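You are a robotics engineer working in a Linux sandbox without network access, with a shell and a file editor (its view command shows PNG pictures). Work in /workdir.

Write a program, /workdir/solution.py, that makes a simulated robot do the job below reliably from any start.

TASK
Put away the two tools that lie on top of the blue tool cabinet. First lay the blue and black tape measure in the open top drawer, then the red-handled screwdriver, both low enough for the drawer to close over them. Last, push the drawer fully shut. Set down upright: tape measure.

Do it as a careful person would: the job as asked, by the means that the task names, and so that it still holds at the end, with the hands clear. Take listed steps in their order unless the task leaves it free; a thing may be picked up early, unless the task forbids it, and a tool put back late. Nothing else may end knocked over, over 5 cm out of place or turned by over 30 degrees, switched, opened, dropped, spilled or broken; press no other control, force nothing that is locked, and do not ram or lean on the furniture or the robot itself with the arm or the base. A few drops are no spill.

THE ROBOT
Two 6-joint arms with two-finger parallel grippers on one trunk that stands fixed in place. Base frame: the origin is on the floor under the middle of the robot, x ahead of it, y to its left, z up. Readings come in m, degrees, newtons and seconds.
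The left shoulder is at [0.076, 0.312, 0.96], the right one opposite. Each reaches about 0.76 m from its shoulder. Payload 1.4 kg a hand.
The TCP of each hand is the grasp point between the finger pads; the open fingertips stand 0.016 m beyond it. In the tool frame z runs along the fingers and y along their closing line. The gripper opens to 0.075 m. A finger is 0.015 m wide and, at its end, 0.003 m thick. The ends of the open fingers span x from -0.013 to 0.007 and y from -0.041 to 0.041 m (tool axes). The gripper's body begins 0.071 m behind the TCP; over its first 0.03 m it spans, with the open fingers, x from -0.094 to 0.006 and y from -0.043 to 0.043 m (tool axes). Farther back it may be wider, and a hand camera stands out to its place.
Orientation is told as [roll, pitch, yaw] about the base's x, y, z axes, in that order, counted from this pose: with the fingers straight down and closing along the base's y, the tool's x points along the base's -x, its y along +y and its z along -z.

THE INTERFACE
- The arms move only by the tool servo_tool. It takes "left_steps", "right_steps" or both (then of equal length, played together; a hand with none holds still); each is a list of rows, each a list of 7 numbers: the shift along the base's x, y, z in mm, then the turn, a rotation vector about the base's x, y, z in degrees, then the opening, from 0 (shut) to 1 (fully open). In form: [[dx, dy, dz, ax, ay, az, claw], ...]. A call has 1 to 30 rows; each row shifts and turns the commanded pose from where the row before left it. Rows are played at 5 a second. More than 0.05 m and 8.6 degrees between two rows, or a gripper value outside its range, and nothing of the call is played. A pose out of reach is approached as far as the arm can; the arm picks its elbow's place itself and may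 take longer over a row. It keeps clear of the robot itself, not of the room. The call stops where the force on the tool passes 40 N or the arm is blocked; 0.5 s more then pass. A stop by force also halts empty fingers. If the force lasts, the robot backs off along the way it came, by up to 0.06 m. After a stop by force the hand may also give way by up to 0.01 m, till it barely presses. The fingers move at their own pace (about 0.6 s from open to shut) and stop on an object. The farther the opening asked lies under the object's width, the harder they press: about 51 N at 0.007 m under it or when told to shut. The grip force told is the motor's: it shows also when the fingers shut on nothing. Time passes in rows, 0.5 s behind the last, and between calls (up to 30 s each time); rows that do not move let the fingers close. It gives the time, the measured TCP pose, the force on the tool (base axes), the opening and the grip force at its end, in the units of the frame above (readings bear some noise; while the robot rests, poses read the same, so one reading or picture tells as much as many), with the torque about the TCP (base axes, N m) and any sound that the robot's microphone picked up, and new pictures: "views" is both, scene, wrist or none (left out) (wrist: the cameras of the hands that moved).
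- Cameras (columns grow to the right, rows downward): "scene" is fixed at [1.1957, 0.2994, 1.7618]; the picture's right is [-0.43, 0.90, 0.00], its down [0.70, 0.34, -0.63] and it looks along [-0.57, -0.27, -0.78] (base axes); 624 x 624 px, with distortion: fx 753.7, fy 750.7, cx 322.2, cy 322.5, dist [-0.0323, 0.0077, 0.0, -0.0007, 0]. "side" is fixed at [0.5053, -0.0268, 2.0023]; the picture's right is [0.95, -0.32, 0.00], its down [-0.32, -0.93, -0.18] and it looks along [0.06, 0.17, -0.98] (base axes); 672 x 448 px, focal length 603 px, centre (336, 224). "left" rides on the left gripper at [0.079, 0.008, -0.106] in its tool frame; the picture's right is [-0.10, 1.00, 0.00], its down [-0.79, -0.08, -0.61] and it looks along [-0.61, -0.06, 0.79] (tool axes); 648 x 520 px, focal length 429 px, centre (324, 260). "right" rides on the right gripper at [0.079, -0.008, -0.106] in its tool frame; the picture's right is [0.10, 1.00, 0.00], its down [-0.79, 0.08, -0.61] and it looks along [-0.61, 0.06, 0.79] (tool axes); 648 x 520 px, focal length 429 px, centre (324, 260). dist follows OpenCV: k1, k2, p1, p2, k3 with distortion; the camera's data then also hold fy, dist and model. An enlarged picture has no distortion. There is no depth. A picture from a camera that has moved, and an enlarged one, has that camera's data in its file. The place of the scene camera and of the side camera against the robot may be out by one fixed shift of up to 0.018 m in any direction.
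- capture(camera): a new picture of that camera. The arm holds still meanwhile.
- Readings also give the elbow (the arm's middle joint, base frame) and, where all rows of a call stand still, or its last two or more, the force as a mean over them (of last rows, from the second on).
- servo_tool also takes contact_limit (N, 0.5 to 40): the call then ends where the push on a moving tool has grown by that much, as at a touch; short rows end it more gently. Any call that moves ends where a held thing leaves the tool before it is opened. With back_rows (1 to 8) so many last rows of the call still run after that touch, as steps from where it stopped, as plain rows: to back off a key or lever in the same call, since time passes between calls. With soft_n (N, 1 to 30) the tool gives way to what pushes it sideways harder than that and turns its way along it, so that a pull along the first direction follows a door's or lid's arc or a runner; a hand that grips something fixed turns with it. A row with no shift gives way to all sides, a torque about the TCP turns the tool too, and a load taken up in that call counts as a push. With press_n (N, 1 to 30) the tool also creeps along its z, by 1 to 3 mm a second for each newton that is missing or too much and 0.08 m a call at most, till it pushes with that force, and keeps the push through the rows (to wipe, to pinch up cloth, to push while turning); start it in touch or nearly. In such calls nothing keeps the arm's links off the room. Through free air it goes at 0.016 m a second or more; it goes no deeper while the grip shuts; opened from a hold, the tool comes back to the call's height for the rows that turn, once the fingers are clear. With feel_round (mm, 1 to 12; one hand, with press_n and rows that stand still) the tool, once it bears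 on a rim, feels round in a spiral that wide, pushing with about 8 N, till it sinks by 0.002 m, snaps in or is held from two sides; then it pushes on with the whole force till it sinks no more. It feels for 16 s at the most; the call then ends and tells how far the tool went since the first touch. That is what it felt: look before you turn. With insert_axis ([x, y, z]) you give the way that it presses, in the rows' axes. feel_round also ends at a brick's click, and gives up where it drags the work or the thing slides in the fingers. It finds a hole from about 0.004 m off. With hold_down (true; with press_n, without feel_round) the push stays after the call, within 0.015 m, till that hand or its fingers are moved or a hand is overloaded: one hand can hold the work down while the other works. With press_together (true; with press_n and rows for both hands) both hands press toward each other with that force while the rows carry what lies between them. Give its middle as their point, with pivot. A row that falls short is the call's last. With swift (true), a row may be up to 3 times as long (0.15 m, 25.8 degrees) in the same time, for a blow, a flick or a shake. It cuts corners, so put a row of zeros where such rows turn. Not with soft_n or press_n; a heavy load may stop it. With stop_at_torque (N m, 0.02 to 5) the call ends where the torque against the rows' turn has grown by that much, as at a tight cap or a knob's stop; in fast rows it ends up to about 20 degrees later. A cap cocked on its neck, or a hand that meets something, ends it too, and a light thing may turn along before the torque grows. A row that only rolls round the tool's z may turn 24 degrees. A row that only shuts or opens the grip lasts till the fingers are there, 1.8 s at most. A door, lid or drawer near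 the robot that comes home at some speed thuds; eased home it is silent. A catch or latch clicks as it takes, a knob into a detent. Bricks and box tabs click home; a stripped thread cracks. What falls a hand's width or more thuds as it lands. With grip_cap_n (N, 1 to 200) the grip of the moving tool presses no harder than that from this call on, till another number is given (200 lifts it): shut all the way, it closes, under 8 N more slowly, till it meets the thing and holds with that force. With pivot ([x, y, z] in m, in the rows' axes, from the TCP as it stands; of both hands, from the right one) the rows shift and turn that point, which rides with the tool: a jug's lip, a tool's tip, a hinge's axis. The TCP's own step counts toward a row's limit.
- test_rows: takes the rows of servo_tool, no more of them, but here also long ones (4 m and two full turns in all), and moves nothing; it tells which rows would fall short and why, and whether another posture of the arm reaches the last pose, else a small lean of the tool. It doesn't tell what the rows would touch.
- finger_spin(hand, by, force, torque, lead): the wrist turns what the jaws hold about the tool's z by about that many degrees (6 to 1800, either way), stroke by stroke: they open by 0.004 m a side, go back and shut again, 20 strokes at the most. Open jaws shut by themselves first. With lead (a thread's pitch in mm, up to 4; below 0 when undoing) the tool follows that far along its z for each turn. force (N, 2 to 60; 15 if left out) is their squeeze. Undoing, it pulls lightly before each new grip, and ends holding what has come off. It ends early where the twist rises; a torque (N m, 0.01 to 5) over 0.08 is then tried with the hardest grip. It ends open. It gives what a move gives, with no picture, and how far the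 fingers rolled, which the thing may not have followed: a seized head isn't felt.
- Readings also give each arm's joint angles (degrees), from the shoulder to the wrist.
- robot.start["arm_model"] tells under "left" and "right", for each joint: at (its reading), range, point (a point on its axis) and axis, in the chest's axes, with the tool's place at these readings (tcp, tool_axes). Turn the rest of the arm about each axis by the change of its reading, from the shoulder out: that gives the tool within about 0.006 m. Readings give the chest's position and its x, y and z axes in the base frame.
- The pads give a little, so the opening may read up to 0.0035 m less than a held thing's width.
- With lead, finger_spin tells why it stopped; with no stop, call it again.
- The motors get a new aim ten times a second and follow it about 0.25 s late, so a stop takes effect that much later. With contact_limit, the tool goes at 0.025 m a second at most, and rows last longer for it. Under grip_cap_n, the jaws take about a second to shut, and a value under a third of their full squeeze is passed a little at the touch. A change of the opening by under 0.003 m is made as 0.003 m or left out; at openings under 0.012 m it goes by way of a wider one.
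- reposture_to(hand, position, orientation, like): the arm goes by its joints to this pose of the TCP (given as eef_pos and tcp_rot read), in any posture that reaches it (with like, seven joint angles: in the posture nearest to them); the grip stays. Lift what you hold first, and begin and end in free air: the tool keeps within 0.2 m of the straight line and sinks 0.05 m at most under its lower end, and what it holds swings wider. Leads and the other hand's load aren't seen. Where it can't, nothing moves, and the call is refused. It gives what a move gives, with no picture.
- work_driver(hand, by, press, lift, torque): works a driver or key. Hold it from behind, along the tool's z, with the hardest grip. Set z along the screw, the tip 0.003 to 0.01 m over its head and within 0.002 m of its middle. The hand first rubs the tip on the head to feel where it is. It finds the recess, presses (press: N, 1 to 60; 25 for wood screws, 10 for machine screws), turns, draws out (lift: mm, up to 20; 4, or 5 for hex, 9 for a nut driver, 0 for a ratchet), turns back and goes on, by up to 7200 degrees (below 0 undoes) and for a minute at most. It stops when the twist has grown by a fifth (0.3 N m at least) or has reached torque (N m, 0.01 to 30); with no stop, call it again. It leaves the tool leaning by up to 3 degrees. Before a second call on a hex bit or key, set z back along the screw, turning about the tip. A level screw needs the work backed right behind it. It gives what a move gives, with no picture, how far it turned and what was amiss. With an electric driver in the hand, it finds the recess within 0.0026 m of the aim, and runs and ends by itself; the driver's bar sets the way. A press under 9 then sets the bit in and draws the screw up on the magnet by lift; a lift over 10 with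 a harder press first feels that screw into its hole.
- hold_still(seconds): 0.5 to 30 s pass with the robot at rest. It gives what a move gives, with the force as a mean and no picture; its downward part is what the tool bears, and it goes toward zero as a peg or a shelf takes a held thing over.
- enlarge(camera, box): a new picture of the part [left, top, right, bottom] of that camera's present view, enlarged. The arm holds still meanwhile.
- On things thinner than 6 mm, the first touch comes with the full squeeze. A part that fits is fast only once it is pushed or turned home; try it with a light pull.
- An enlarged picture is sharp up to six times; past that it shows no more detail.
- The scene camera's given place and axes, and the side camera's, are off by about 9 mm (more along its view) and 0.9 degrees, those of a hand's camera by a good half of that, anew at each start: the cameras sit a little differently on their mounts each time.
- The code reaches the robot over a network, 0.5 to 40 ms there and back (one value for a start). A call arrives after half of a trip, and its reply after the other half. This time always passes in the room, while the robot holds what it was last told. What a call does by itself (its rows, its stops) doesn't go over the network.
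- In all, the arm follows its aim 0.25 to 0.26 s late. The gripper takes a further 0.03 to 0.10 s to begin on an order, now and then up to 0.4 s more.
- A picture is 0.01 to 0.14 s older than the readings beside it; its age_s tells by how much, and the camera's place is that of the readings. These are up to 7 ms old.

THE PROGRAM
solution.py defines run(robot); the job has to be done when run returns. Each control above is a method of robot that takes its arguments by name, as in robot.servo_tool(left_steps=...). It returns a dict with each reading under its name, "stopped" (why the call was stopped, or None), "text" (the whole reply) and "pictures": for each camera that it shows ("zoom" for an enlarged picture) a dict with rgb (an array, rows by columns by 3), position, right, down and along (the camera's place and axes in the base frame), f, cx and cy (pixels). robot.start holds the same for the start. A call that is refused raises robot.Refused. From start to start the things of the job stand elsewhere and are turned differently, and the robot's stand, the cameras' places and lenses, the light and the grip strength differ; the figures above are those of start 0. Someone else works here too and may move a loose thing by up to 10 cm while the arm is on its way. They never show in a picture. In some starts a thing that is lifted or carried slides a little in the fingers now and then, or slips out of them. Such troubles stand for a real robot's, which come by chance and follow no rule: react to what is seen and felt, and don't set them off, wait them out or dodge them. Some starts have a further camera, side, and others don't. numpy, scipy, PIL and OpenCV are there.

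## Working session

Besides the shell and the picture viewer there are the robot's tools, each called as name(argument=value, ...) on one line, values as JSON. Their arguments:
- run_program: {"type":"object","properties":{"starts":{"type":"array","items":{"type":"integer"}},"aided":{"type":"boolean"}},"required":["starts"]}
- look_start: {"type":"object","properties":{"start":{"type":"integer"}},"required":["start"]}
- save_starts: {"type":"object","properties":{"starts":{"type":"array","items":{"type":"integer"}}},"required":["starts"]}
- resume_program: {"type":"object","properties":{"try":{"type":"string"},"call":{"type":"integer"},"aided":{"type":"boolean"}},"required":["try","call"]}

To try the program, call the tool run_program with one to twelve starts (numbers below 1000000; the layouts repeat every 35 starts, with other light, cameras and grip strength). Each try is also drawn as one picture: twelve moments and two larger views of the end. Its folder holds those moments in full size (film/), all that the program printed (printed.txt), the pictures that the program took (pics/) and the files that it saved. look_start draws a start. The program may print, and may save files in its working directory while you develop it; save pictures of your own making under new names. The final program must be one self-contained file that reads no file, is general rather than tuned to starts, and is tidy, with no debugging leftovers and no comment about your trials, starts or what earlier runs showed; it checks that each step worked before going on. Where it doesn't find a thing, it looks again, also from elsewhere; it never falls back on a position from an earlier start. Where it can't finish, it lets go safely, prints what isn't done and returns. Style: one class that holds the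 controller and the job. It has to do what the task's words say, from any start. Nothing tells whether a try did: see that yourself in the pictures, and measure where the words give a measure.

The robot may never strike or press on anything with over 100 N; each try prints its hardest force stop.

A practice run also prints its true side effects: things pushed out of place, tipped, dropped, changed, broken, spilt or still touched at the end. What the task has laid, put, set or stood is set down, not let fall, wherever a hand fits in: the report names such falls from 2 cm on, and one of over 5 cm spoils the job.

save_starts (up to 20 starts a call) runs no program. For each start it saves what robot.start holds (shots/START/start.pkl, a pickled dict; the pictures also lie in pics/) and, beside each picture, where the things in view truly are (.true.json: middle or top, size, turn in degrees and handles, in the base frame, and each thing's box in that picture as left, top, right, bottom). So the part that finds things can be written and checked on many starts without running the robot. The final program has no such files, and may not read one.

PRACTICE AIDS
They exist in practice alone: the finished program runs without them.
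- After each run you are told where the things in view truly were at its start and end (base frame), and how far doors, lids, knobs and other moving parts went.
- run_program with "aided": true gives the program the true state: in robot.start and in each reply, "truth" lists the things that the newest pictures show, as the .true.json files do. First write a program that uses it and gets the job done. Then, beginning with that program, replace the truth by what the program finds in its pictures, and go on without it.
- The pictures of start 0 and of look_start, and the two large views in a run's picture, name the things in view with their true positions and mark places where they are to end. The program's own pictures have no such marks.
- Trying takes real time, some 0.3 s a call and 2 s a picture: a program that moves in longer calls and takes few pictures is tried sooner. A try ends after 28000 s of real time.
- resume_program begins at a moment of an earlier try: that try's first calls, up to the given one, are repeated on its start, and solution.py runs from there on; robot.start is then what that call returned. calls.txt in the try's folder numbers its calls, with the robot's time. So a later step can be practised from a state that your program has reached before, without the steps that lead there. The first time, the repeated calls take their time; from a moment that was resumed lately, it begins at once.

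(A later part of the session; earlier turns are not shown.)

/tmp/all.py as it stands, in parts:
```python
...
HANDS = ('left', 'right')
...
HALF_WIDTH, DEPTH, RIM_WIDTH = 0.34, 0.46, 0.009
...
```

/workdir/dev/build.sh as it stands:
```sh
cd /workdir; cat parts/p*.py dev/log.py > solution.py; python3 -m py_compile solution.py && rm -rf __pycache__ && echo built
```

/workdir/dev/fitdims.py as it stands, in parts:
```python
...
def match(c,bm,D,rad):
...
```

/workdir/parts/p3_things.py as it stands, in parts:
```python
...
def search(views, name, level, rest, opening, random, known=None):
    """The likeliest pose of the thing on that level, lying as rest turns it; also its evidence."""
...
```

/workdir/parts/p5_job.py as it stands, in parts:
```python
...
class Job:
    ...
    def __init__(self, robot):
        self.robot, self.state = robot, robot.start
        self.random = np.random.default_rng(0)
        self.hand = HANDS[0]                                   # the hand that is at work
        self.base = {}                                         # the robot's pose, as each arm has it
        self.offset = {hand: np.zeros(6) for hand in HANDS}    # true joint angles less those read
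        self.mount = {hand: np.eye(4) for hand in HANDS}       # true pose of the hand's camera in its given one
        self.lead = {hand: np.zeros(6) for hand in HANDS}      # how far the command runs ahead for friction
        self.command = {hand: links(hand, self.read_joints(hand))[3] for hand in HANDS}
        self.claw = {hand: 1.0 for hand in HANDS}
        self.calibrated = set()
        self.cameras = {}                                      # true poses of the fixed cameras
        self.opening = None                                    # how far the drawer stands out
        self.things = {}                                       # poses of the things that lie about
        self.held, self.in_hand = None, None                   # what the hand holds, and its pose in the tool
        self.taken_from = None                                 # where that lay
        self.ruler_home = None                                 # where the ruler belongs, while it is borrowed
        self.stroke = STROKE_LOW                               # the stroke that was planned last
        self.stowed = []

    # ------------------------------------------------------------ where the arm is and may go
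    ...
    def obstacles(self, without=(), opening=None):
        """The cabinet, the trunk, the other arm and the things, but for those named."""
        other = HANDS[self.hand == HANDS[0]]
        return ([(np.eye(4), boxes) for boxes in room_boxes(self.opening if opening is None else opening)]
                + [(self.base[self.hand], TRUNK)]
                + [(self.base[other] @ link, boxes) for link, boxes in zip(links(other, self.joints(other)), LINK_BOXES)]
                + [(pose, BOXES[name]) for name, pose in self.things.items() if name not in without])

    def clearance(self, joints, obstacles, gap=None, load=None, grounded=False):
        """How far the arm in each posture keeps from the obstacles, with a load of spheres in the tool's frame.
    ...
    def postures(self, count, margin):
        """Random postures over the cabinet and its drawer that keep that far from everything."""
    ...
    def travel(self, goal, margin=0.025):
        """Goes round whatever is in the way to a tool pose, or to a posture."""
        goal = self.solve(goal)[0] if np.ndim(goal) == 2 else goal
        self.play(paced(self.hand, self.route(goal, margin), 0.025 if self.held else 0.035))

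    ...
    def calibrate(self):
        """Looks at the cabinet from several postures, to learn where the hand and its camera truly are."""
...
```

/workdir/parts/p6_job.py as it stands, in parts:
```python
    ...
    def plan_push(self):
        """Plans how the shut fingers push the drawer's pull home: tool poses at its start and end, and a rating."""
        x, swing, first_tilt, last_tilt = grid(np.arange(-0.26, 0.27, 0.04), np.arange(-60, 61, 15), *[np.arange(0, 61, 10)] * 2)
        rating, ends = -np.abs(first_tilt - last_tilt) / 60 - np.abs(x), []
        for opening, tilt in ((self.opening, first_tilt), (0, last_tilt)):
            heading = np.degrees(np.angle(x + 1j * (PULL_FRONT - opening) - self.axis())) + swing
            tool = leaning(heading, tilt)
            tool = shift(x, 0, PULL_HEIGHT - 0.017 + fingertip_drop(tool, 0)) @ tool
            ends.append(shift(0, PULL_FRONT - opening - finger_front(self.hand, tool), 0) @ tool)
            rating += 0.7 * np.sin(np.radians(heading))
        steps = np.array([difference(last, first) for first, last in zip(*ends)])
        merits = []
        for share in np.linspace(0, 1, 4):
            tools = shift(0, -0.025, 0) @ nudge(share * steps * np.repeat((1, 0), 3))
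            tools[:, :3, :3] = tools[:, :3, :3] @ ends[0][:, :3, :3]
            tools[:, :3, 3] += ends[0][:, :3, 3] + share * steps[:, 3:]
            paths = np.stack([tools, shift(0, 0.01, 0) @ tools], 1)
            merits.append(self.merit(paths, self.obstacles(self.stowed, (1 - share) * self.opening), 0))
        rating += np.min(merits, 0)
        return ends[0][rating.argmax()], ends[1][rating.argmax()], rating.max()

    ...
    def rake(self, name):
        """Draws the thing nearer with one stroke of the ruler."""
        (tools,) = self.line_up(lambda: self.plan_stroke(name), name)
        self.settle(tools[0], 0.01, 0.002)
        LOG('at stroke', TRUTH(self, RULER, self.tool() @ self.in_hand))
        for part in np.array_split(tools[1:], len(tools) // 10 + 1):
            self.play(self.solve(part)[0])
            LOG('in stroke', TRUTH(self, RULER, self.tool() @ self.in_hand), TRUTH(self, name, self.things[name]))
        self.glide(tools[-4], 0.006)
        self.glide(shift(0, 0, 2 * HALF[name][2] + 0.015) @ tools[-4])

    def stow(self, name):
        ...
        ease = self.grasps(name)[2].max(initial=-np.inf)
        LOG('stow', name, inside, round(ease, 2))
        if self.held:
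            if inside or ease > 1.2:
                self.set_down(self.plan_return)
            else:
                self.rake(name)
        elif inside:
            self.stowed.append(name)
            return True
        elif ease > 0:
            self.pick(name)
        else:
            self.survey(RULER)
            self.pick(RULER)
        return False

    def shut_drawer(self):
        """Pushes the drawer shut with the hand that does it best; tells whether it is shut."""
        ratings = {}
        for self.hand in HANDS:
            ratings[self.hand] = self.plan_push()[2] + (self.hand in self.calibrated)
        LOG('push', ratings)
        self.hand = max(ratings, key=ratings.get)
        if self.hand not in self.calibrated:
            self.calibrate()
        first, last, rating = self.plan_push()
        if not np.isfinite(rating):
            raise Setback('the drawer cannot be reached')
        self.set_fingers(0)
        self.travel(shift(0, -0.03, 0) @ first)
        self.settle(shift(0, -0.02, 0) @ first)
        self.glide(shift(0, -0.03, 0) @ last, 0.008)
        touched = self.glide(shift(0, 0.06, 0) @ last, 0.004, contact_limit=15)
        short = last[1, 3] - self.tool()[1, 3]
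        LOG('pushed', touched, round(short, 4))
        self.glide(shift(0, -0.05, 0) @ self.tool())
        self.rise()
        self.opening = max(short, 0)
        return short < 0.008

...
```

```bash
cd /workdir; cut -c1-230 runs/010_start7/log.txt
```

```text
cabinet 390 0.2990000000000002 [np.float64(0.97), np.float64(0.98)]
  play 17  tcp [-0.337   0.0716  1.0908] err [-0.   0.6  0.7] F [0.7, 0.0, 1.8] gap 0.075 11s 
calib [ 43. -19. 111.  63. 142. -10.] 0.87 190
  play 19  tcp [-0.3018 -0.0539  1.1914] err [ 0.5 -1.5 -2.3] F [-3.0, 1.5, -6.9] gap 0.075 15s 
calib [ 28. -15.  82.  67. 100.  88.] 0.97 250
  play 20  tcp [-0.3479  0.2233  1.105 ] err [-2.3 -0.2 -0.7] F [2.2, -0.8, 2.9] gap 0.075 20s 
calib [-23. -19.  95.  71.  82. -41.] 0.84 222
  play 14  tcp [-0.2753  0.0994  1.2226] err [1.6 2.7 1.4] F [-2.6, -3.5, -6.6] gap 0.075 24s 
calib [-24.  -5.  74.  74.  40.  42.] 0.94 171
  play 17  tcp [-0.1031  0.0839  1.1222] err [-0.3  0.6  0.1] F [-3.9, 0.1, -2.4] gap 0.075 28s 
calib [ 10.  25.  50.  61. 105. -15.] 0.88 161
  play 18  tcp [-0.0739 -0.0639  1.0911] err [ 0.  -1.9 -2.3] F [5.7, -1.5, 4.5] gap 0.075 33s 
calib [ 22.  28.  56.  55. 113.  94.] 0.98 225
  play 13  tcp [-0.1926  0.0487  1.1068] err [-0.9  1.2  3.5] F [5.0, 0.2, 1.9] gap 0.075 36s 
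calib [ -8. -12. 120.   8.  56.  74.] 0.98 181
adjust [0.86 0.95 0.82 0.88 0.85 0.98 0.93] [  0.1  -0.7   0.2 -12.9   7.    8.3  -0.    0.8   0.1  -2.5  -0.6   2.7  -0.3   0.5   0.3   1.3  -3.9  -2.2   3.2]
look 0.96 175 [-0.   0.  -0.2 -0.1  0.1 -0.1]
spot ruler True 5996 0.68 [-0.071 -0.12  15.306  0.853] TRUE [-0.074 -0.124  0.854] yaw 16 tilt 0 foot 0.8520 | err mm [ 3.  4. -1.] yaw -1
spot tape measure True 578 0.67 [ -0.147   0.193 -71.283   0.993] TRUE [-0.148  0.19   0.993] yaw -67 tilt 1 foot 0.9600 | err mm [1. 3. 0.] yaw -4
spot screwdriver True 1914 0.87 [0.055 0.188 3.022 0.975] TRUE [0.058 0.188 0.975] yaw 4 tilt 0 foot 0.9600 | err mm [-3.  0.  0.] yaw -1
spot pencil True 253 0.37 [-0.139 -0.236 -0.157  0.856] TRUE [-0.152 -0.239  0.856] yaw 0 tilt 0 foot 0.8520 | err mm [13.  3.  0.] yaw -0
stow tape measure False 0.5
  fingers 0.075 0.075 0.0 40s 
  play 14  tcp [-0.1772  0.2237  1.0606] err [ 1.  -0.6  0.3] F [-7.2, -7.6, -3.9] gap 0.075 44s 
  play 1  tcp [-0.1784  0.2256  1.0591] err [-0.1  1.3 -1.3] F [0.4, -0.2, 1.2] gap 0.075 44s 
look 0.1 1 [-0.  -0.  -0.   0.1  0.  -0.1]
spot ruler True 4847 0.67 [-0.071 -0.12  15.306  0.853] TRUE [-0.074 -0.124  0.854] yaw 16 tilt 0 foot 0.8520 | err mm [ 3.  4. -1.] yaw -1
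spot tape measure True 1186 0.72 [ -0.146   0.191 -66.488   0.993] TRUE [-0.148  0.19   0.993] yaw -67 tilt 1 foot 0.9600 | err mm [2. 1. 0.] yaw 1
spot screwdriver True 1778 0.67 [0.059 0.188 2.829 0.975] TRUE [0.058 0.188 0.975] yaw 4 tilt 0 foot 0.9600 | err mm [1. 0. 0.] yaw -1
spot pencil True 252 0.36 [-0.139 -0.236 -0.157  0.856] TRUE [-0.152 -0.239  0.856] yaw 0 tilt 0 foot 0.8520 | err mm [13.  3.  0.] yaw -0
  play 3  tcp [-0.1764  0.229   1.0567] err [ 0.1  0.2 -0.2] F [-3.3, -3.3, -1.5] gap 0.075 47s 
  play 8  tcp [-0.1463  0.1899  1.0004] err [ 0.1 -1.1  0.9] F [-0.8, 1.1, 0.8] gap 0.075 49s 
  fingers 0 0.0318 51.9 51s 
picked tape measure TRUE [-0.148  0.187  0.993] yaw -50 tilt 0 foot 0.9600 | err mm [ 2.  3. -1.] yaw -1
  play 4  tcp [-0.1512  0.1936  1.02  ] err [-4.8  2.6 -9.5] F [2.2, 1.1, -2.3] gap 0.0318 52s 
  play 62  tcp [-0.2192  0.0075  1.0637] err [-54.2  66.7  37.2] F [5.3, -1.0, -0.2] gap 0.0318 59s 
  play 62  tcp [-0.1695 -0.0581  1.0279] err [-4.5  1.1  1.4] F [0.5, 0.7, -1.1] gap 0.0318 66s 
  play 62  tcp [-0.1658 -0.0634  1.0205] err [-0.8 -4.2 -6. ] F [1.6, -0.3, -2.4] gap 0.0318 67s 
  play 1  tcp [-0.164 -0.06   1.017] err [ 1.  -0.8 -9.5] F [7.1, -9.0, -0.6] gap 0.0318 68s 
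  play 1  tcp [-0.1648 -0.0605  1.0233] err [ 0.2 -1.3 -3.2] F [5.9, -8.2, -1.1] gap 0.0318 68s 
look 0.0 0 [0. 0. 0. 0. 0. 0.]
spot ruler True 9839 0.76 [-0.073 -0.121 15.581  0.853] TRUE [-0.074 -0.124  0.854] yaw 16 tilt 0 foot 0.8520 | err mm [ 1.  3. -1.] yaw -0
spot screwdriver True 1375 0.86 [0.056 0.188 3.386 0.975] TRUE [0.058 0.188 0.975] yaw 4 tilt 0 foot 0.9600 | err mm [-2. -0.  0.] yaw -1
spot pencil True 559 0.47 [-0.153 -0.238  0.961  0.856] TRUE [-0.152 -0.239  0.856] yaw 0 tilt 0 foot 0.8520 | err mm [-1.  1.  0.] yaw 1
  play 1  tcp [-0.1646 -0.0588  1.0266] err [0.4 0.4 0.1] F [1.7, -2.2, -2.0] gap 0.0318 70s 
  play 10  tcp [-0.169  -0.0587  0.9157] err [-4.   0.5  4.2] F [-0.6, 1.7, -1.0] gap 0.0318 73s 
  play 1  tcp [-0.1645 -0.0568  0.9122] err [0.5 2.4 0.7] F [-4.7, 3.9, -2.1] gap 0.0318 74s 
  play 1  tcp [-0.1645 -0.0597  0.9133] err [ 0.5 -0.5  1.8] F [-6.0, 7.5, -2.0] gap 0.0318 75s 
  play 15 {'contact_limit': 8} tcp [-0.1636 -0.0586  0.8926] err [ 1.4  0.6 36.1] F [-1.4, 1.7, 1.2] gap 0.0318 78s stopped in row 12 (left hand): the force on the tool changed by as much as was asked; the commanded pose now l
touch True 0.0011
  fingers 0.052 0.0518 0.1 79s 
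  play 6  tcp [-0.1615 -0.0588  0.9296] err [ 1.6 -0.8 -3. ] F [0.7, -0.3, -2.8] gap 0.0518 81s 
  play 7  tcp [-0.1652 -0.057   1.0287] err [-0.7  1.8  2. ] F [-5.0, 3.8, -2.7] gap 0.0518 83s 
look 0.0 0 [0. 0. 0. 0. 0. 0.]
spot ruler True 9042 0.73 [  -0.07    -0.12  -164.215    0.853] TRUE [-0.074 -0.124  0.854] yaw 16 tilt 0 foot 0.8520 | err mm [ 4.  4. -1.] yaw -0
spot tape measure True 1297 0.81 [-0.16  -0.057 41.745  0.886] TRUE [-0.165 -0.061  0.886] yaw 42 tilt 1 foot 0.8520 | err mm [ 5.  4. -1.] yaw -0
spot screwdriver True 1375 0.86 [0.056 0.188 3.386 0.975] TRUE [0.058 0.188 0.975] yaw 4 tilt 0 foot 0.9600 | err mm [-2. -0.  0.] yaw -1
spot pencil True 486 0.51 [-0.153 -0.237  0.438  0.856] TRUE [-0.152 -0.239  0.856] yaw 0 tilt 0 foot 0.8520 | err mm [-1.  2.  0.] yaw 0
stow tape measure True 2.39
look 0.0 0 [0. 0. 0. 0. 0. 0.]
spot ruler True 8998 0.72 [-0.07  -0.12  15.815  0.853] TRUE [-0.074 -0.124  0.854] yaw 16 tilt 0 foot 0.8520 | err mm [ 4.  4. -1.] yaw -0
spot tape measure True 1294 0.81 [-0.16  -0.057 41.745  0.886] TRUE [-0.165 -0.061  0.886] yaw 42 tilt 1 foot 0.8520 | err mm [ 5.  4. -1.] yaw -0
spot screwdriver True 1376 0.86 [0.056 0.188 3.386 0.975] TRUE [0.058 0.188 0.975] yaw 4 tilt 0 foot 0.9600 | err mm [-2. -0.  0.] yaw -1
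spot pencil True 474 0.5 [-0.153 -0.237  0.438  0.856] TRUE [-0.152 -0.239  0.856] yaw 0 tilt 0 foot 0.8520 | err mm [-1.  2.  0.] yaw 0
stow screwdriver False 1.68
  fingers 0.075 0.0748 0.1 87s 
  play 28  tcp [-0.0585  0.1798  1.0311] err [ 0.7 -1.2  2.6] F [-4.9, 0.3, -1.3] gap 0.0748 94s 
  play 1  tcp [-0.0593  0.1805  1.0262] err [-0.1 -0.6 -2.3] F [2.7, -0.5, 1.5] gap 0.0748 94s 
look 0.91 115 [-0.1  0.1 -0.1 -0.3 -1.   0.2]
spot ruler True 4880 0.67 [-0.073 -0.12  15.345  0.853] TRUE [-0.074 -0.124  0.854] yaw 16 tilt 0 foot 0.8520 | err mm [ 1.  4. -1.] yaw -1
spot tape measure True 904 0.9 [-0.165 -0.059 42.723  0.886] TRUE [-0.165 -0.061  0.886] yaw 42 tilt 1 foot 0.8520 | err mm [ 0.  2. -1.] yaw 1
spot screwdriver True 1762 0.6 [0.056 0.189 4.208 0.975] TRUE [0.058 0.188 0.975] yaw 4 tilt 0 foot 0.9600 | err mm [-2.  1.  0.] yaw 0
spot pencil True 252 0.36 [-0.139 -0.236 -0.238  0.856] TRUE [-0.152 -0.239  0.856] yaw 0 tilt 0 foot 0.8520 | err mm [13.  3.  0.] yaw -0
  play 1  tcp [-0.0592  0.1791  1.0266] err [-0.5 -1.7 -1.9] F [-8.3, -0.2, -3.6] gap 0.0748 96s 
  play 8  tcp [-0.007   0.1862  0.9783] err [-1.1  1.5  2.8] F [-12.7, -0.9, -2.8] gap 0.0748 99s 
  play 1  tcp [-0.005   0.1848  0.9766] err [0.9 0.1 1.2] F [3.0, 1.4, 3.3] gap 0.0748 99s 
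  fingers 0 0.0326 52.2 101s 
picked screwdriver TRUE [0.058 0.188 0.975] yaw 5 tilt 1 foot 0.9590 | err mm [-0.  2.  2.] yaw -1
  play 4  tcp [-0.0078  0.1828  0.9984] err [-1.9 -1.9 -7. ] F [-7.3, -1.1, -2.6] gap 0.0326 102s 
  play 23  tcp [-0.0914 -0.1711  0.9941] err [-3.1  1.9 -8.4] F [-0.1, -0.3, -1.1] gap 0.0326 107s 
  play 1  tcp [-0.0883 -0.1731  1.0032] err [-0.1 -0.1  0.8] F [-5.8, 3.4, -3.0] gap 0.0326 108s 
look 0.44 12 [ 0.   0.  -0.1  0.1 -0.5 -0.3]
inspect 1919 [0.18 0.48] [ 0.2  1.  -0.2 -4.1  0.7  8.2] TRUE [-0.029 -0.197  1.   ] yaw -20 tilt 1 foot 0.9830 | err mm [ 7.  0. -1.] yaw 0
spot ruler True 5572 0.69 [-0.071 -0.12  14.744  0.853] TRUE [-0.074 -0.124  0.854] yaw 16 tilt 0 foot 0.8520 | err mm [ 3.  4. -1.] yaw -1
spot tape measure True 907 0.9 [-0.165 -0.059 42.723  0.886] TRUE [-0.165 -0.061  0.886] yaw 42 tilt 1 foot 0.8520 | err mm [ 0.  2. -1.] yaw 1
spot pencil True 119 0.38 [-0.139 -0.236 -0.238  0.856] TRUE [-0.152 -0.239  0.856] yaw 0 tilt 0 foot 0.8520 | err mm [13.  3.  0.] yaw -0
  play 1  tcp [-0.0964 -0.1713  1.0012] err [ 0.4 -0.6 -4. ] F [10.6, -6.1, 3.1] gap 0.0326 110s 
  play 1  tcp [-0.0969 -0.1707  1.0027] err [-0.2 -0.  -2.4] F [6.8, -2.8, -0.9] gap 0.0326 111s 
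  play 10  tcp [-0.0986 -0.17    0.8965] err [-1.9  0.6  6.4] F [0.6, 0.5, 0.9] gap 0.0326 114s 
  play 1  tcp [-0.0974 -0.1699  0.8908] err [-0.7  0.8  0.7] F [-5.6, 4.0, -1.0] gap 0.0326 114s 
  play 14 {'contact_limit': 8} tcp [-0.0933 -0.173   0.87  ] err [ 3.5 -2.3 34.8] F [-0.6, 0.6, 0.7] gap 0.0326 117s stopped in row 10 (left hand): the force on the tool changed by as much as was asked; the commanded pose now l
touch True -0.0002
  fingers 0.052 0.0516 0.1 118s 
  play 6  tcp [-0.0947 -0.1724  0.9017] err [-0.5  0.  -7.5] F [-1.9, 1.1, -3.2] gap 0.0516 120s 
  play 7  tcp [-0.0964 -0.1695  1.0098] err [0.6 1.2 7. ] F [-4.9, 2.5, -3.0] gap 0.0516 122s 
look 0.35 18 [-0.   0.  -0.1  0.4 -1.2 -0.1]
spot ruler True 5437 0.66 [-0.071 -0.12  14.744  0.853] TRUE [-0.074 -0.124  0.854] yaw 16 tilt 0 foot 0.8520 | err mm [ 3.  4. -1.] yaw -1
spot tape measure True 909 0.9 [-0.165 -0.059 42.723  0.886] TRUE [-0.165 -0.061  0.886] yaw 42 tilt 1 foot 0.8520 | err mm [ 0.  2. -1.] yaw 1
spot screwdriver True 1380 0.77 [ -0.037  -0.193 -20.377   0.867] TRUE [-0.033 -0.198  0.867] yaw -20 tilt 0 foot 0.8520 | err mm [-4.  5.  0.] yaw -0
spot pencil True 120 0.38 [-0.139 -0.236 -0.238  0.856] TRUE [-0.152 -0.239  0.856] yaw 0 tilt 0 foot 0.8520 | err mm [13.  3.  0.] yaw -0
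stow screwdriver True 1.01
push {'left': np.float64(-inf), 'right': np.float64(-inf)}
SETBACK the drawer cannot be reached
push {'left': np.float64(-inf), 'right': np.float64(-inf)}
SETBACK the drawer cannot be reached
push {'left': np.float64(-inf), 'right': np.float64(-inf)}
SETBACK the drawer cannot be reached
push {'left': np.float64(-inf), 'right': np.float64(-inf)}
SETBACK the drawer cannot be reached
push {'left': np.float64(-inf), 'right': np.float64(-inf)}
SETBACK the drawer cannot be reached
push {'left': np.float64(-inf), 'right': np.float64(-inf)}
SETBACK the drawer cannot be reached
```

View /workdir/runs/010_start7/film.png

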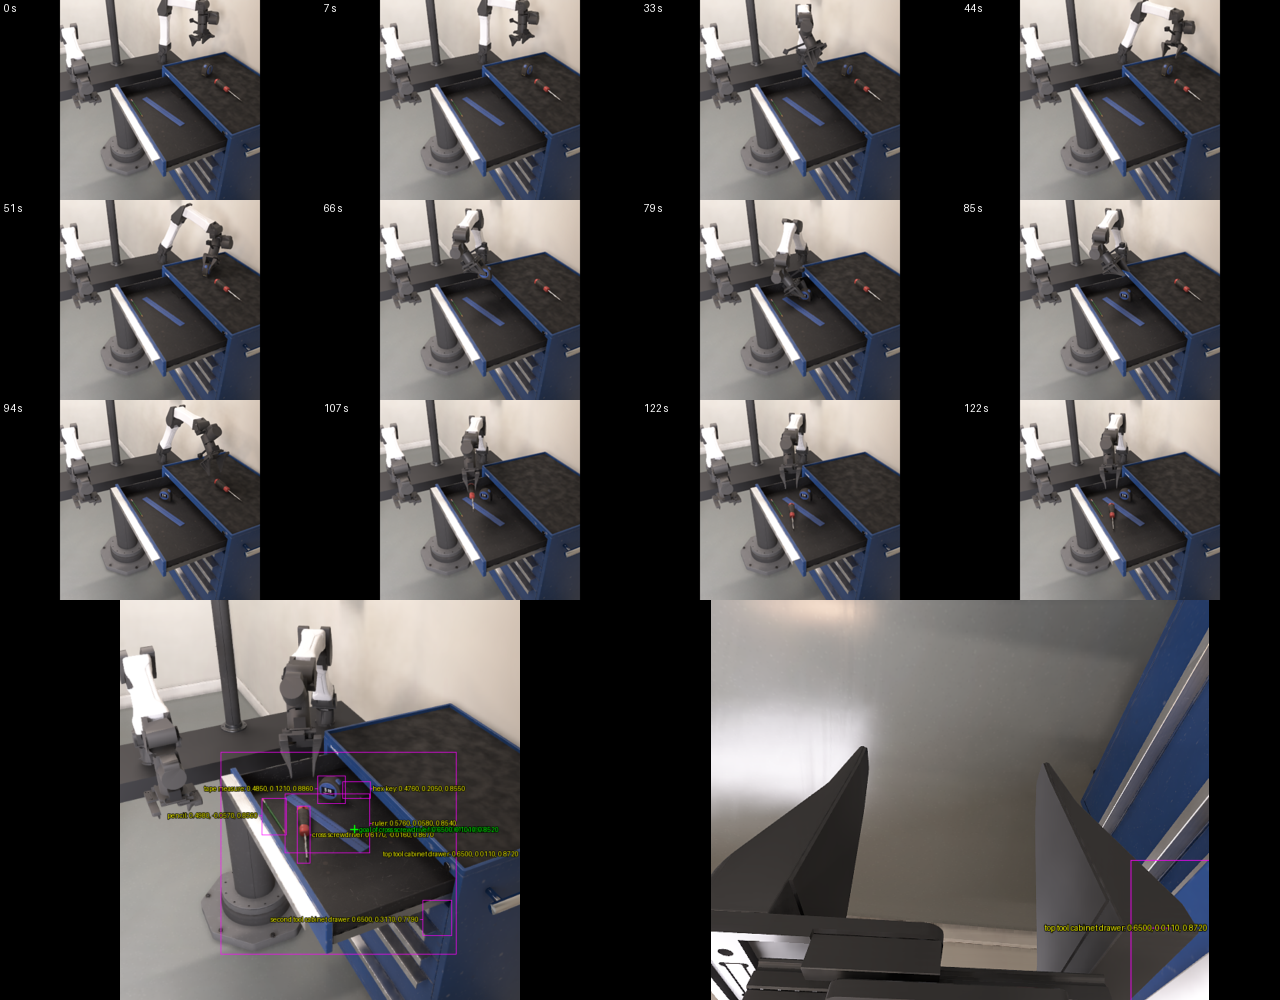

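```bash
cd /workdir; python3 - <<'E'
s=open('parts/p6_job.py').read()
old=s[s.index("        ratings = {}\n        for self.hand in HANDS:"):s.index("        first, last, rating = self.plan_push()")]
new='''        if self.plan_push()[2] < 1:
            self.hand_over()
'''
s=s.replace(old,new)
s=s.replace('''    def shut_drawer(self):
        """Pushes the drawer shut with the hand that does it best; tells whether it is shut."""''','''    def hand_over(self):
        """Takes the working hand away from the drawer, and makes the other one ready."""
        joints = self.postures(1000, 0.05)
        lane = [(np.eye(4), [[(-HALF_WIDTH, -0.6, 0), (HALF_WIDTH, 0.1, 2)]])]
        self.travel(joints[self.clearance(joints, lane).argmax()])
        self.hand = HANDS[self.hand == HANDS[0]]
        if self.hand not in self.calibrated:
            self.calibrate()

    def shut_drawer(self):
        """Pushes the drawer shut; tells whether it is shut."""''')
s=s.replace("self.obstacles(self.stowed, (1 - share)","self.obstacles(self.things, (1 - share)")
s=s.replace("            self.stowed.append(name)\n","")
open('parts/p6_job.py','w').write(s)
s=open('parts/p5_job.py').read()
s=s.replace("        self.stowed = []\n","")
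open('parts/p5_job.py','w').write(s)
E
cat > dev/show.py <<'E'
import sys,glob,re
# show.py run [level]: compact log
d=sorted(glob.glob('runs/*'))[-1] if sys.argv[1]=='-' else sorted(glob.glob(f'runs/*{sys.argv[1]}'))[-1]
lv=int(sys.argv[2]) if len(sys.argv)>2 else 0; last={}
print(d)
for l in open(d+'/log.txt'):
    l=re.sub(r'\s+',' ',l.rstrip()).replace('[ ','[').replace(' ]',']').replace('np.float64','')
    if l.startswith(' play'):
        if lv<2 and not re.search(r'\d+s \S',l): continue
        if lv<2 and 'changed by as much' in l: continue
    if lv<2 and l.startswith((' fingers','calib','look')) and not re.search(r'\d+s \S',l): continue
    if l.startswith('spot'):
        m=re.match(r'spot (\D+) (True|False) \S+ \S+ (\[.*?\]|False)',l); key=m.group(1); val=m.group(2,3)
        if lv<2 and (last.get(key)==val or (key=='pencil')): continue
        if lv<1 and key=='ruler' and m.group(2)=='True' and key in last: continue
        last[key]=val
    if lv<1 and l.startswith(('in stroke',)): continue
    print(l[:260 if lv else 200])
E
bash dev/build.sh
```

```text
built
```

run_program(starts=[0,12], aided=true)

```text
start 0: the program ran to its end; ended at 1005 s after 728 calls; force stops 0; side effects: ruler tipped; ruler was pushed out of place; ruler is still touched; picture: runs/011_start0/film.png
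truly, at the start (base frame, m): tape measure middle [0.545, 0.239, 0.993], turned 145.0 degrees; top tool cabinet drawer inside top [0.65, 0.051, 0.852], turned 0.0 degrees; cross screwdriver middle [0.82, 0.252, 0.975], turned -18.0 degrees; top tool cabinet drawer middle [0.65, -0.039, 0.872], slid to 0.3 (shut 0.0, open 0.375); pencil middle [0.498, -0.107, 0.856], turned 0.0 degrees; ruler middle [0.576, 0.008, 0.854], turned 16.0 degrees; hex key middle [0.476, 0.155, 0.855], turned 5.0 degrees
truly, at the end (base frame, m): tape measure middle [0.487, 0.055, 0.886], turned 180.0 degrees; top tool cabinet drawer inside top [0.65, 0.051, 0.852], turned 0.0 degrees; cross screwdriver middle [0.715, 0.36, 0.975], turned -41.0 degrees; top tool cabinet drawer middle [0.65, -0.039, 0.872], slid to 0.3 (shut 0.0, open 0.375); ruler middle [0.57, 0.317, 1.065], turned -18.0 degrees; pencil middle [0.498, -0.107, 0.856], turned 0.0 degrees; hex key middle [0.476, 0.155, 0.855], turned 5.0 degrees
truly, parts that move: top tool cabinet drawer slides from 0 (shut) to 375 (open) mm: 300 at the start, 300 to 300 on the way, 300 at the end; second tool cabinet drawer slides from 0 (shut) to 375 (open) mm: 0 at the start, 0 to 0 on the way, 0 at the end
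Trying again, as the tape measure has slipped out of the fingers.
Not finished, as it takes too many attempts.

start 12: the program ran to its end; ended at 505 s after 344 calls; force stops 1, the hardest at 40 N; side effects: none; picture: runs/011_start12/film.png
truly, at the start (base frame, m): tape measure middle [0.798, 0.334, 0.993], turned -39.0 degrees; top tool cabinet drawer inside top [0.672, 0.036, 0.852], turned -45.0 degrees; cross screwdriver middle [0.899, 0.205, 0.975], turned 7.0 degrees; top tool cabinet drawer middle [0.609, -0.027, 0.872], slid to 0.3 (shut 0.0, open 0.375); pencil middle [0.454, 0.032, 0.856], turned -45.0 degrees; hex key middle [0.623, 0.232, 0.855], turned -40.0 degrees; ruler middle [0.59, 0.058, 0.854], turned -29.0 degrees
truly, at the end (base frame, m): tape measure middle [0.791, 0.21, 0.886], turned -33.0 degrees; cross screwdriver middle [0.765, 0.336, 0.864], turned -55.0 degrees; top tool cabinet drawer middle [0.821, 0.185, 0.872], slid to -0.0 (shut 0.0, open 0.375); pencil middle [0.668, 0.246, 0.856], turned -45.0 degrees; ruler middle [0.831, 0.256, 0.854], turned -32.0 degrees; second tool cabinet drawer middle [0.821, 0.185, 0.779], slid to 0.0 (shut 0.0, open 0.375); third tool cabinet drawer middle [0.821, 0.185, 0.685], slid to 0.0 (shut 0.0, open 0.375); hex key middle [0.836, 0.445, 0.855], turned -41.0 degrees
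truly, parts that move: top tool cabinet drawer slides from 0 (shut) to 375 (open) mm: 300 at the start, -0 to 300 on the way, -0 at the end; second tool cabinet drawer slides from 0 (shut) to 375 (open) mm: 0 at the start, 0 to 0 on the way, 0 at the end; third tool cabinet drawer slides from 0 (shut) to 375 (open) mm: 0 at the start, 0 to 0 on the way, 0 at the end; fourth tool cabinet drawer slides from 0 (shut) to 375 (open) mm: 0 at the start, 0 to 0 on the way, 0 at the end
Both tools are in the drawer, and it is shut.
```

```bash
cd /workdir; python3 dev/show.py 011_start12 | head -90
```

```text
runs/011_start12
cabinet 428 0.3010000000000002 [(0.86), (0.98)]
adjust [0.93 0.98 0.96 0.96 0.99 0.98 0.93] [0.6 -0.3 0.4 -13.9 -9.6 2.1 -0. 0.3 -0.2 -1.2 -0.4 5.1 -0.3 0. -0.1 -0.1 -4.3 -7.8 0.7]
spot ruler True 5227 0.62 [-0.075 -0.121 -164.856 0.853] TRUE [-0.074 -0.123 0.854] yaw 16 tilt 0 foot 0.8520 | err mm [-1. 2. -1.] yaw -1
spot tape measure True 1003 0.81 [-0.121 0.219 -0.868 0.993] TRUE [-0.122 0.219 0.993] yaw 6 tilt 1 foot 0.9600 | err mm [1. 0. 0.] yaw -7
spot screwdriver True 1651 0.69 [0.042 0.198 50.662 0.975] TRUE [0.041 0.199 0.975] yaw 52 tilt 0 foot 0.9600 | err mm [1. -1. 0.] yaw -1
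stow tape measure False -inf
touch True 0.0005
picked ruler TRUE [-0.074 -0.123 0.854] yaw 15 tilt 0 foot 0.8520 | err mm [7. -1. 4.] yaw -0
inspect 6198 [0.33 0.64] [-0.3 0.8 -1.1 6.6 -0.1 4.4] TRUE [-0.078 -0.122 1.005] yaw 16 tilt 3 foot 0.9960 | err mm [4. 1. -5.] yaw 0
stow tape measure False -inf
stroke [-53.467 0.018 13.371 0.15 4.976 8.28 22.922] [-0.005] predict (-0.154 0.098 41) (-0.154 0.098 41)
inspect 4864 [0.42 0.54] [1.1 0.3 0.2 0.5 -1.4 -4.] TRUE [-0.254 0.273 1.086] yaw -6 tilt 67 foot 1.0450 | err mm [1. -1. -1.] yaw -0
stroke [-53.3 0.017 11.719 0.15 5.804 8.927 20.824] [0.005] predict (-0.151 0.096 36) (-0.151 0.096 36)
at stroke TRUE [-0.254 0.276 1.008] yaw -5 tilt 70 foot 0.9680 | err mm [4. -1. -1.] yaw -1
inspect 3523 [0.08 0.54] [0.2 2.4 -0.4 1.3 -0. -0.2] TRUE [-0.29 0.165 1.088] yaw -9 tilt 70 foot 1.0470 | err mm [1. -1. -2.] yaw -1
spot tape measure True 522 0.68 [-0.152 0.11 -8.17 0.993] TRUE [-0.15 0.109 0.993] yaw -9 tilt 1 foot 0.9600 | err mm [-2. 2. 0.] yaw 1
stow tape measure False -1.12
stroke [43.739 0.044 -5.207 0.15 27.596 9.3 23.984] [0.051] predict (-0.250 0.099 25) (-0.255 0.108 36)
inspect 5968 [0.52 0.58] [0.3 0.2 0.3 0.1 -0.3 1.1] TRUE [-0.101 0. 1.086] yaw 86 tilt 63 foot 1.0430 | err mm [4. 1. -0.] yaw 0
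spot tape measure True 821 0.79 [-0.15 0.111 -8.522 0.993] TRUE [-0.15 0.109 0.993] yaw -9 tilt 1 foot 0.9600 | err mm [-0. 2. 0.] yaw 0
spot screwdriver True 2089 0.77 [0.042 0.198 50.802 0.975] TRUE [0.041 0.199 0.975] yaw 52 tilt 0 foot 0.9600 | err mm [1. -1. 0.] yaw -1
stroke [46.86 0.046 -6.949 0.15 22.064 9.737 17.024] [0.062] predict (-0.254 0.099 23) (-0.257 0.107 33)
at stroke TRUE [-0.097 0.005 1.008] yaw 89 tilt 71 foot 0.9630 | err mm [3. 2. 2.] yaw 1
inspect 5986 [0.44 0.63] [-0. 0.8 -0.3 -0.9 0.9 0.7] TRUE [-0.179 0.033 1.088] yaw 109 tilt 71 foot 1.0430 | err mm [3. 2. -0.] yaw 0
spot tape measure True 1224 0.85 [-0.25 0.093 24.386 0.993] TRUE [-0.252 0.097 0.993] yaw 20 tilt 1 foot 0.9600 | err mm [2. -4. 0.] yaw 4
spot screwdriver True 1603 0.85 [0.041 0.198 50.205 0.975] TRUE [0.041 0.199 0.975] yaw 52 tilt 0 foot 0.9600 | err mm [0. -1. 0.] yaw -2
stow tape measure False 2.11
inspect 6246 [0.44 0.61] [-1. 0.2 -0.2 -2.5 0.9 1.7] TRUE [-0.074 -0.121 1.019] yaw 13 tilt 2 foot 1.0150 | err mm [5. -0. -3.] yaw 0
spot tape measure True 547 0.73 [-0.255 0.095 26.205 0.993] TRUE [-0.252 0.097 0.993] yaw 20 tilt 1 foot 0.9600 | err mm [-3. -2. 0.] yaw 6
touch False -0.0054
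 fingers 0.052 0.0478 0.1 142s stops so far: 1, the hardest at 40 N stopped in row 1 (left hand): the force on the tool passed its limit at 40 N (the readings are from after the
 play 7 tcp [-0.1725 -0.1415 0.9337] err [20. 9.2 27.6] F [-1.3, 0.2, -2.6] gap 0.0517 144s stops so far: 1, the hardest at 40 N
 play 8 tcp [-0.2061 -0.1559 1.0443] err [8.2 4.3 12.] F [-3.3, 0.8, -4.4] gap 0.0517 146s stops so far: 1, the hardest at 40 N
stow tape measure False 2.11
 fingers 0.075 0.0746 0.1 150s stops so far: 1, the hardest at 40 N
 play 17 tcp [-0.3024 0.0699 1.0544] err [3.9 0.1 6.6] F [-2.7, -0.8, -2.2] gap 0.0746 154s stops so far: 1, the hardest at 40 N
 play 1 tcp [-0.3074 0.0712 1.0507] err [-1.2 1.5 3.] F [5.7, 0.5, 4.1] gap 0.0746 154s stops so far: 1, the hardest at 40 N
spot tape measure True 544 0.55 [-0.25 0.097 17.785 0.993] TRUE [-0.252 0.097 0.993] yaw 20 tilt 1 foot 0.9600 | err mm [2. 0. 0.] yaw -2
 play 3 tcp [-0.3045 0.0803 1.0488] err [0.1 0.4 1.1] F [6.5, 0.5, 3.7] gap 0.0746 157s stops so far: 1, the hardest at 40 N
 play 8 tcp [-0.2496 0.0968 0.9969] err [0.3 -0.7 -2.6] F [-7.0, -1.1, -1.7] gap 0.0746 159s stops so far: 1, the hardest at 40 N
 play 1 tcp [-0.2489 0.0961 0.9991] err [1. -1.4 -0.4] F [-7.4, -0.5, -2.2] gap 0.0746 160s stops so far: 1, the hardest at 40 N
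 fingers 0 0.032 53.3 162s stops so far: 1, the hardest at 40 N
picked tape measure TRUE [-0.252 0.097 0.993] yaw 20 tilt 0 foot 0.9600 | err mm [3. -1. -0.] yaw -2
 play 4 tcp [-0.2553 0.0954 1.0144] err [-5.4 -2.1 -15.1] F [-11.4, -2.4, -7.6] gap 0.032 163s stops so far: 1, the hardest at 40 N
 play 20 tcp [-0.0485 -0.1769 1.0185] err [-3.5 1.8 -8.] F [-12.1, 7.0, -8.0] gap 0.032 168s stops so far: 1, the hardest at 40 N
 play 1 tcp [-0.0457 -0.1779 1.0207] err [-0.7 0.8 -5.8] F [1.0, 0.1, -4.1] gap 0.032 168s stops so far: 1, the hardest at 40 N
 play 1 tcp [-0.0461 -0.1792 1.0206] err [-1.1 -0.5 -5.9] F [-2.1, 2.6, -6.0] gap 0.032 171s stops so far: 1, the hardest at 40 N
 play 1 tcp [-0.0465 -0.1776 1.0287] err [-1.5 1.1 2.2] F [-5.8, 2.9, -6.9] gap 0.032 172s stops so far: 1, the hardest at 40 N
 play 10 tcp [-0.0497 -0.1819 0.9165] err [-4.7 -3.2 5.] F [-0.1, -1.0, -1.1] gap 0.032 174s stops so far: 1, the hardest at 40 N
 play 1 tcp [-0.0468 -0.1775 0.9094] err [-1.8 1.2 -2.1] F [-4.3, 2.9, -2.8] gap 0.032 175s stops so far: 1, the hardest at 40 N
 play 1 tcp [-0.0445 -0.1809 0.9102] err [0.5 -2.2 -1.3] F [-5.9, 3.7, -3.3] gap 0.032 176s stops so far: 1, the hardest at 40 N
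 play 1 tcp [-0.0445 -0.1775 0.9116] err [0.5 1.2 0.1] F [-7.1, 3.4, -2.7] gap 0.032 176s stops so far: 1, the hardest at 40 N
touch True 0.0011
 fingers 0.052 0.052 0.1 181s stops so far: 1, the hardest at 40 N
 play 6 tcp [-0.0398 -0.1762 0.925] err [-3.2 0.7 -7.5] F [-0.8, -0.2, -2.5] gap 0.052 183s stops so far: 1, the hardest at 40 N
 play 7 tcp [-0.0464 -0.1758 1.0321] err [0.1 1.8 3.4] F [-13.7, 6.0, -5.3] gap 0.052 185s stops so far: 1, the hardest at 40 N
spot tape measure True 315 0.75 [-0.037 -0.171 8.106 0.886] TRUE [-0.039 -0.176 0.886] yaw 11 tilt 1 foot 0.8520 | err mm [2. 6. -1.] yaw -3
stow tape measure True 2.23
stow screwdriver False -inf
 fingers 0.056 0.0559 0.1 191s stops so far: 1, the hardest at 40 N
 play 8 tcp [-0.194 -0.1507 0.9445] err [-0.3 -1.1 -1.8] F [6.2, -3.0, 0.9] gap 0.0559 193s stops so far: 1, the hardest at 40 N
 play 1 tcp [-0.1952 -0.1503 0.9462] err [-1.5 -0.6 -0.] F [5.2, -1.6, 0.1] gap 0.0559 194s stops so far: 1, the hardest at 40 N
spot tape measure True 766 0.79 [-0.036 -0.171 11.538 0.886] TRUE [-0.039 -0.176 0.886] yaw 11 tilt 1 foot 0.8520 | err mm [3. 6. -1.] yaw 1
 play 1 tcp [-0.1982 -0.1518 0.9459] err [-0.7 -0.1 -0.4] F [-3.2, 0.1, -1.2] gap 0.0559 196s stops so far: 1, the hardest at 40 N
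 play 5 tcp [-0.1972 -0.1523 0.8884] err [0.4 -0.6 4.1] F [0.5, -0.5, 1.8] gap 0.0559 197s stops so far: 1, the hardest at 40 N
 play 1 tcp [-0.1981 -0.1514 0.8824] err [-0.6 0.3 -1.9] F [-0.6, 0.1, 1.7] gap 0.0559 198s stops so far: 1, the hardest at 40 N
 play 1 tcp [-0.1959 -0.1524 0.8832] err [1.7 -0.7 -1.] F [1.6, -1.7, -0.7] gap 0.0559 199s stops so far: 1, the hardest at 40 N
 play 1 tcp [-0.198 -0.152 0.8831] err [-0.4 -0.3 -1.2] F [-0.1, 1.3, -1.5] gap 0.0559 200s stops so far: 1, the hardest at 40 N
touch True 0.0001
 fingers 0 0.0328 53.1 203s stops so far: 1, the hardest at 40 N
picked ruler TRUE [-0.054 -0.115 0.854] yaw 14 tilt 0 foot 0.8520 | err mm [-4. 0. 0.] yaw 1
 play 4 tcp [-0.2014 -0.1528 0.8918] err [-3.8 -1.1 -4.4] F [0.0, 0.2, -4.0] gap 0.0341 205s stops so far: 1, the hardest at 40 N
 play 9 tcp [-0.1996 -0.1494 1.0269] err [-2.1 2.3 0.7] F [-7.2, 2.5, -5.2] gap 0.0328 207s stops so far: 1, the hardest at 40 N
inspect 6445 [0.43 0.57] [0.4 2. 0.7 -3.7 0.8 11.6] TRUE [-0.054 -0.112 1.005] yaw 14 tilt 3 foot 0.9940 | err mm [4. 1. -4.] yaw -0
spot tape measure True 821 0.71 [-0.042 -0.175 11.53 0.886] TRUE [-0.039 -0.176 0.886] yaw 11 tilt 1 foot 0.8520 | err mm [-3. 1. -1.] yaw 1
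stow screwdriver False -inf
stroke [51.911 0.018 -0.185 0.15 -30. 8.774 14.952] [-0.126] predict (-0.077 0.225 55) (-0.089 0.204 56)
 play 29 tcp [0.046 -0.1225 1.0829] err [-0.1 1.4 0.2] F [-11.5, 6.7, -4.5] gap 0.0328 216s stops so far: 1, the hardest at 40 N
 play 1 tcp [0.0471 -0.1234 1.076] err [1. 0.5 -6.7] F [5.9, -2.4, 0.0] gap 0.0328 217s stops so far: 1, the hardest at 40 N
 play 1 tcp [0.0474 -0.1236 1.0751] err [1.3 0.3 -7.6] F [3.7, -1.7, -1.1] gap 0.0328 218s stops so far: 1, the hardest at 40 N
 play 1 tcp [0.0465 -0.1249 1.0859] err [0.4 -1. 3.2] F [9.0, -4.5, 0.3] gap 0.0328 219s stops so far: 1, the hardest at 40 N
inspect 7348 [0.48 0.57] [0.2 0.4 -0.3 2.4 1.1 1.2] TRUE [0.065 0.025 1.053] yaw 89 tilt 75 foot 1.0100 | err mm [5. 1. 1.] yaw 0
spot tape measure True 271 0.65 [-0.037 -0.171 9.014 0.886] TRUE [-0.039 -0.176 0.886] yaw 11 tilt 1 foot 0.8520 | err mm [2. 5. -1.] yaw -2
stroke [53.401 0.014 1.75 0.15 -22.062 8.701 12.539] [-0.114] predict (-0.083 0.218 66) (-0.093 0.193 65)
 play 1 tcp [0.0502 -0.1255 1.0934] err [-1. -0.5 10.3] F [-3.4, 2.0, 0.8] gap 0.0328 222s stops so far: 1, the hardest at 40 N
 play 1 tcp [0.051 -0.1252 1.0841] err [-0.2 -0.3 1.1] F [2.4, -0.4, 1.4] gap 0.0328 223s stops so far: 1, the hardest at 40 N
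 play 5 tcp [0.0508 -0.1249 1.0415] err [-0.4 0.1 4.5] F [2.5, -1.2, 2.1] gap 0.0328 224s stops so far: 1, the hardest at 40 N
 play 1 tcp [0.0508 -0.1261 1.0341] err [-0.4 -1.2 -2.9] F [3.5, -1.2, 1.1] gap 0.0328 225s stops so far: 1, the hardest at 40 N
 play 1 tcp [0.0508 -0.1226 1.0345] err [-0.4 2.3 -2.6] F [-5.0, 3.3, -2.0] gap 0.0328 226s stops so far: 1, the hardest at 40 NTraceback (most recent call last):
  File "/workdir/dev/show.py", line 18, in <module>
    print(l[:260 if lv else 200])
    ~~~~~^^^^^^^^^^^^^^^^^^^^^^^^
BrokenPipeError: [Errno 32] Broken pipe
```

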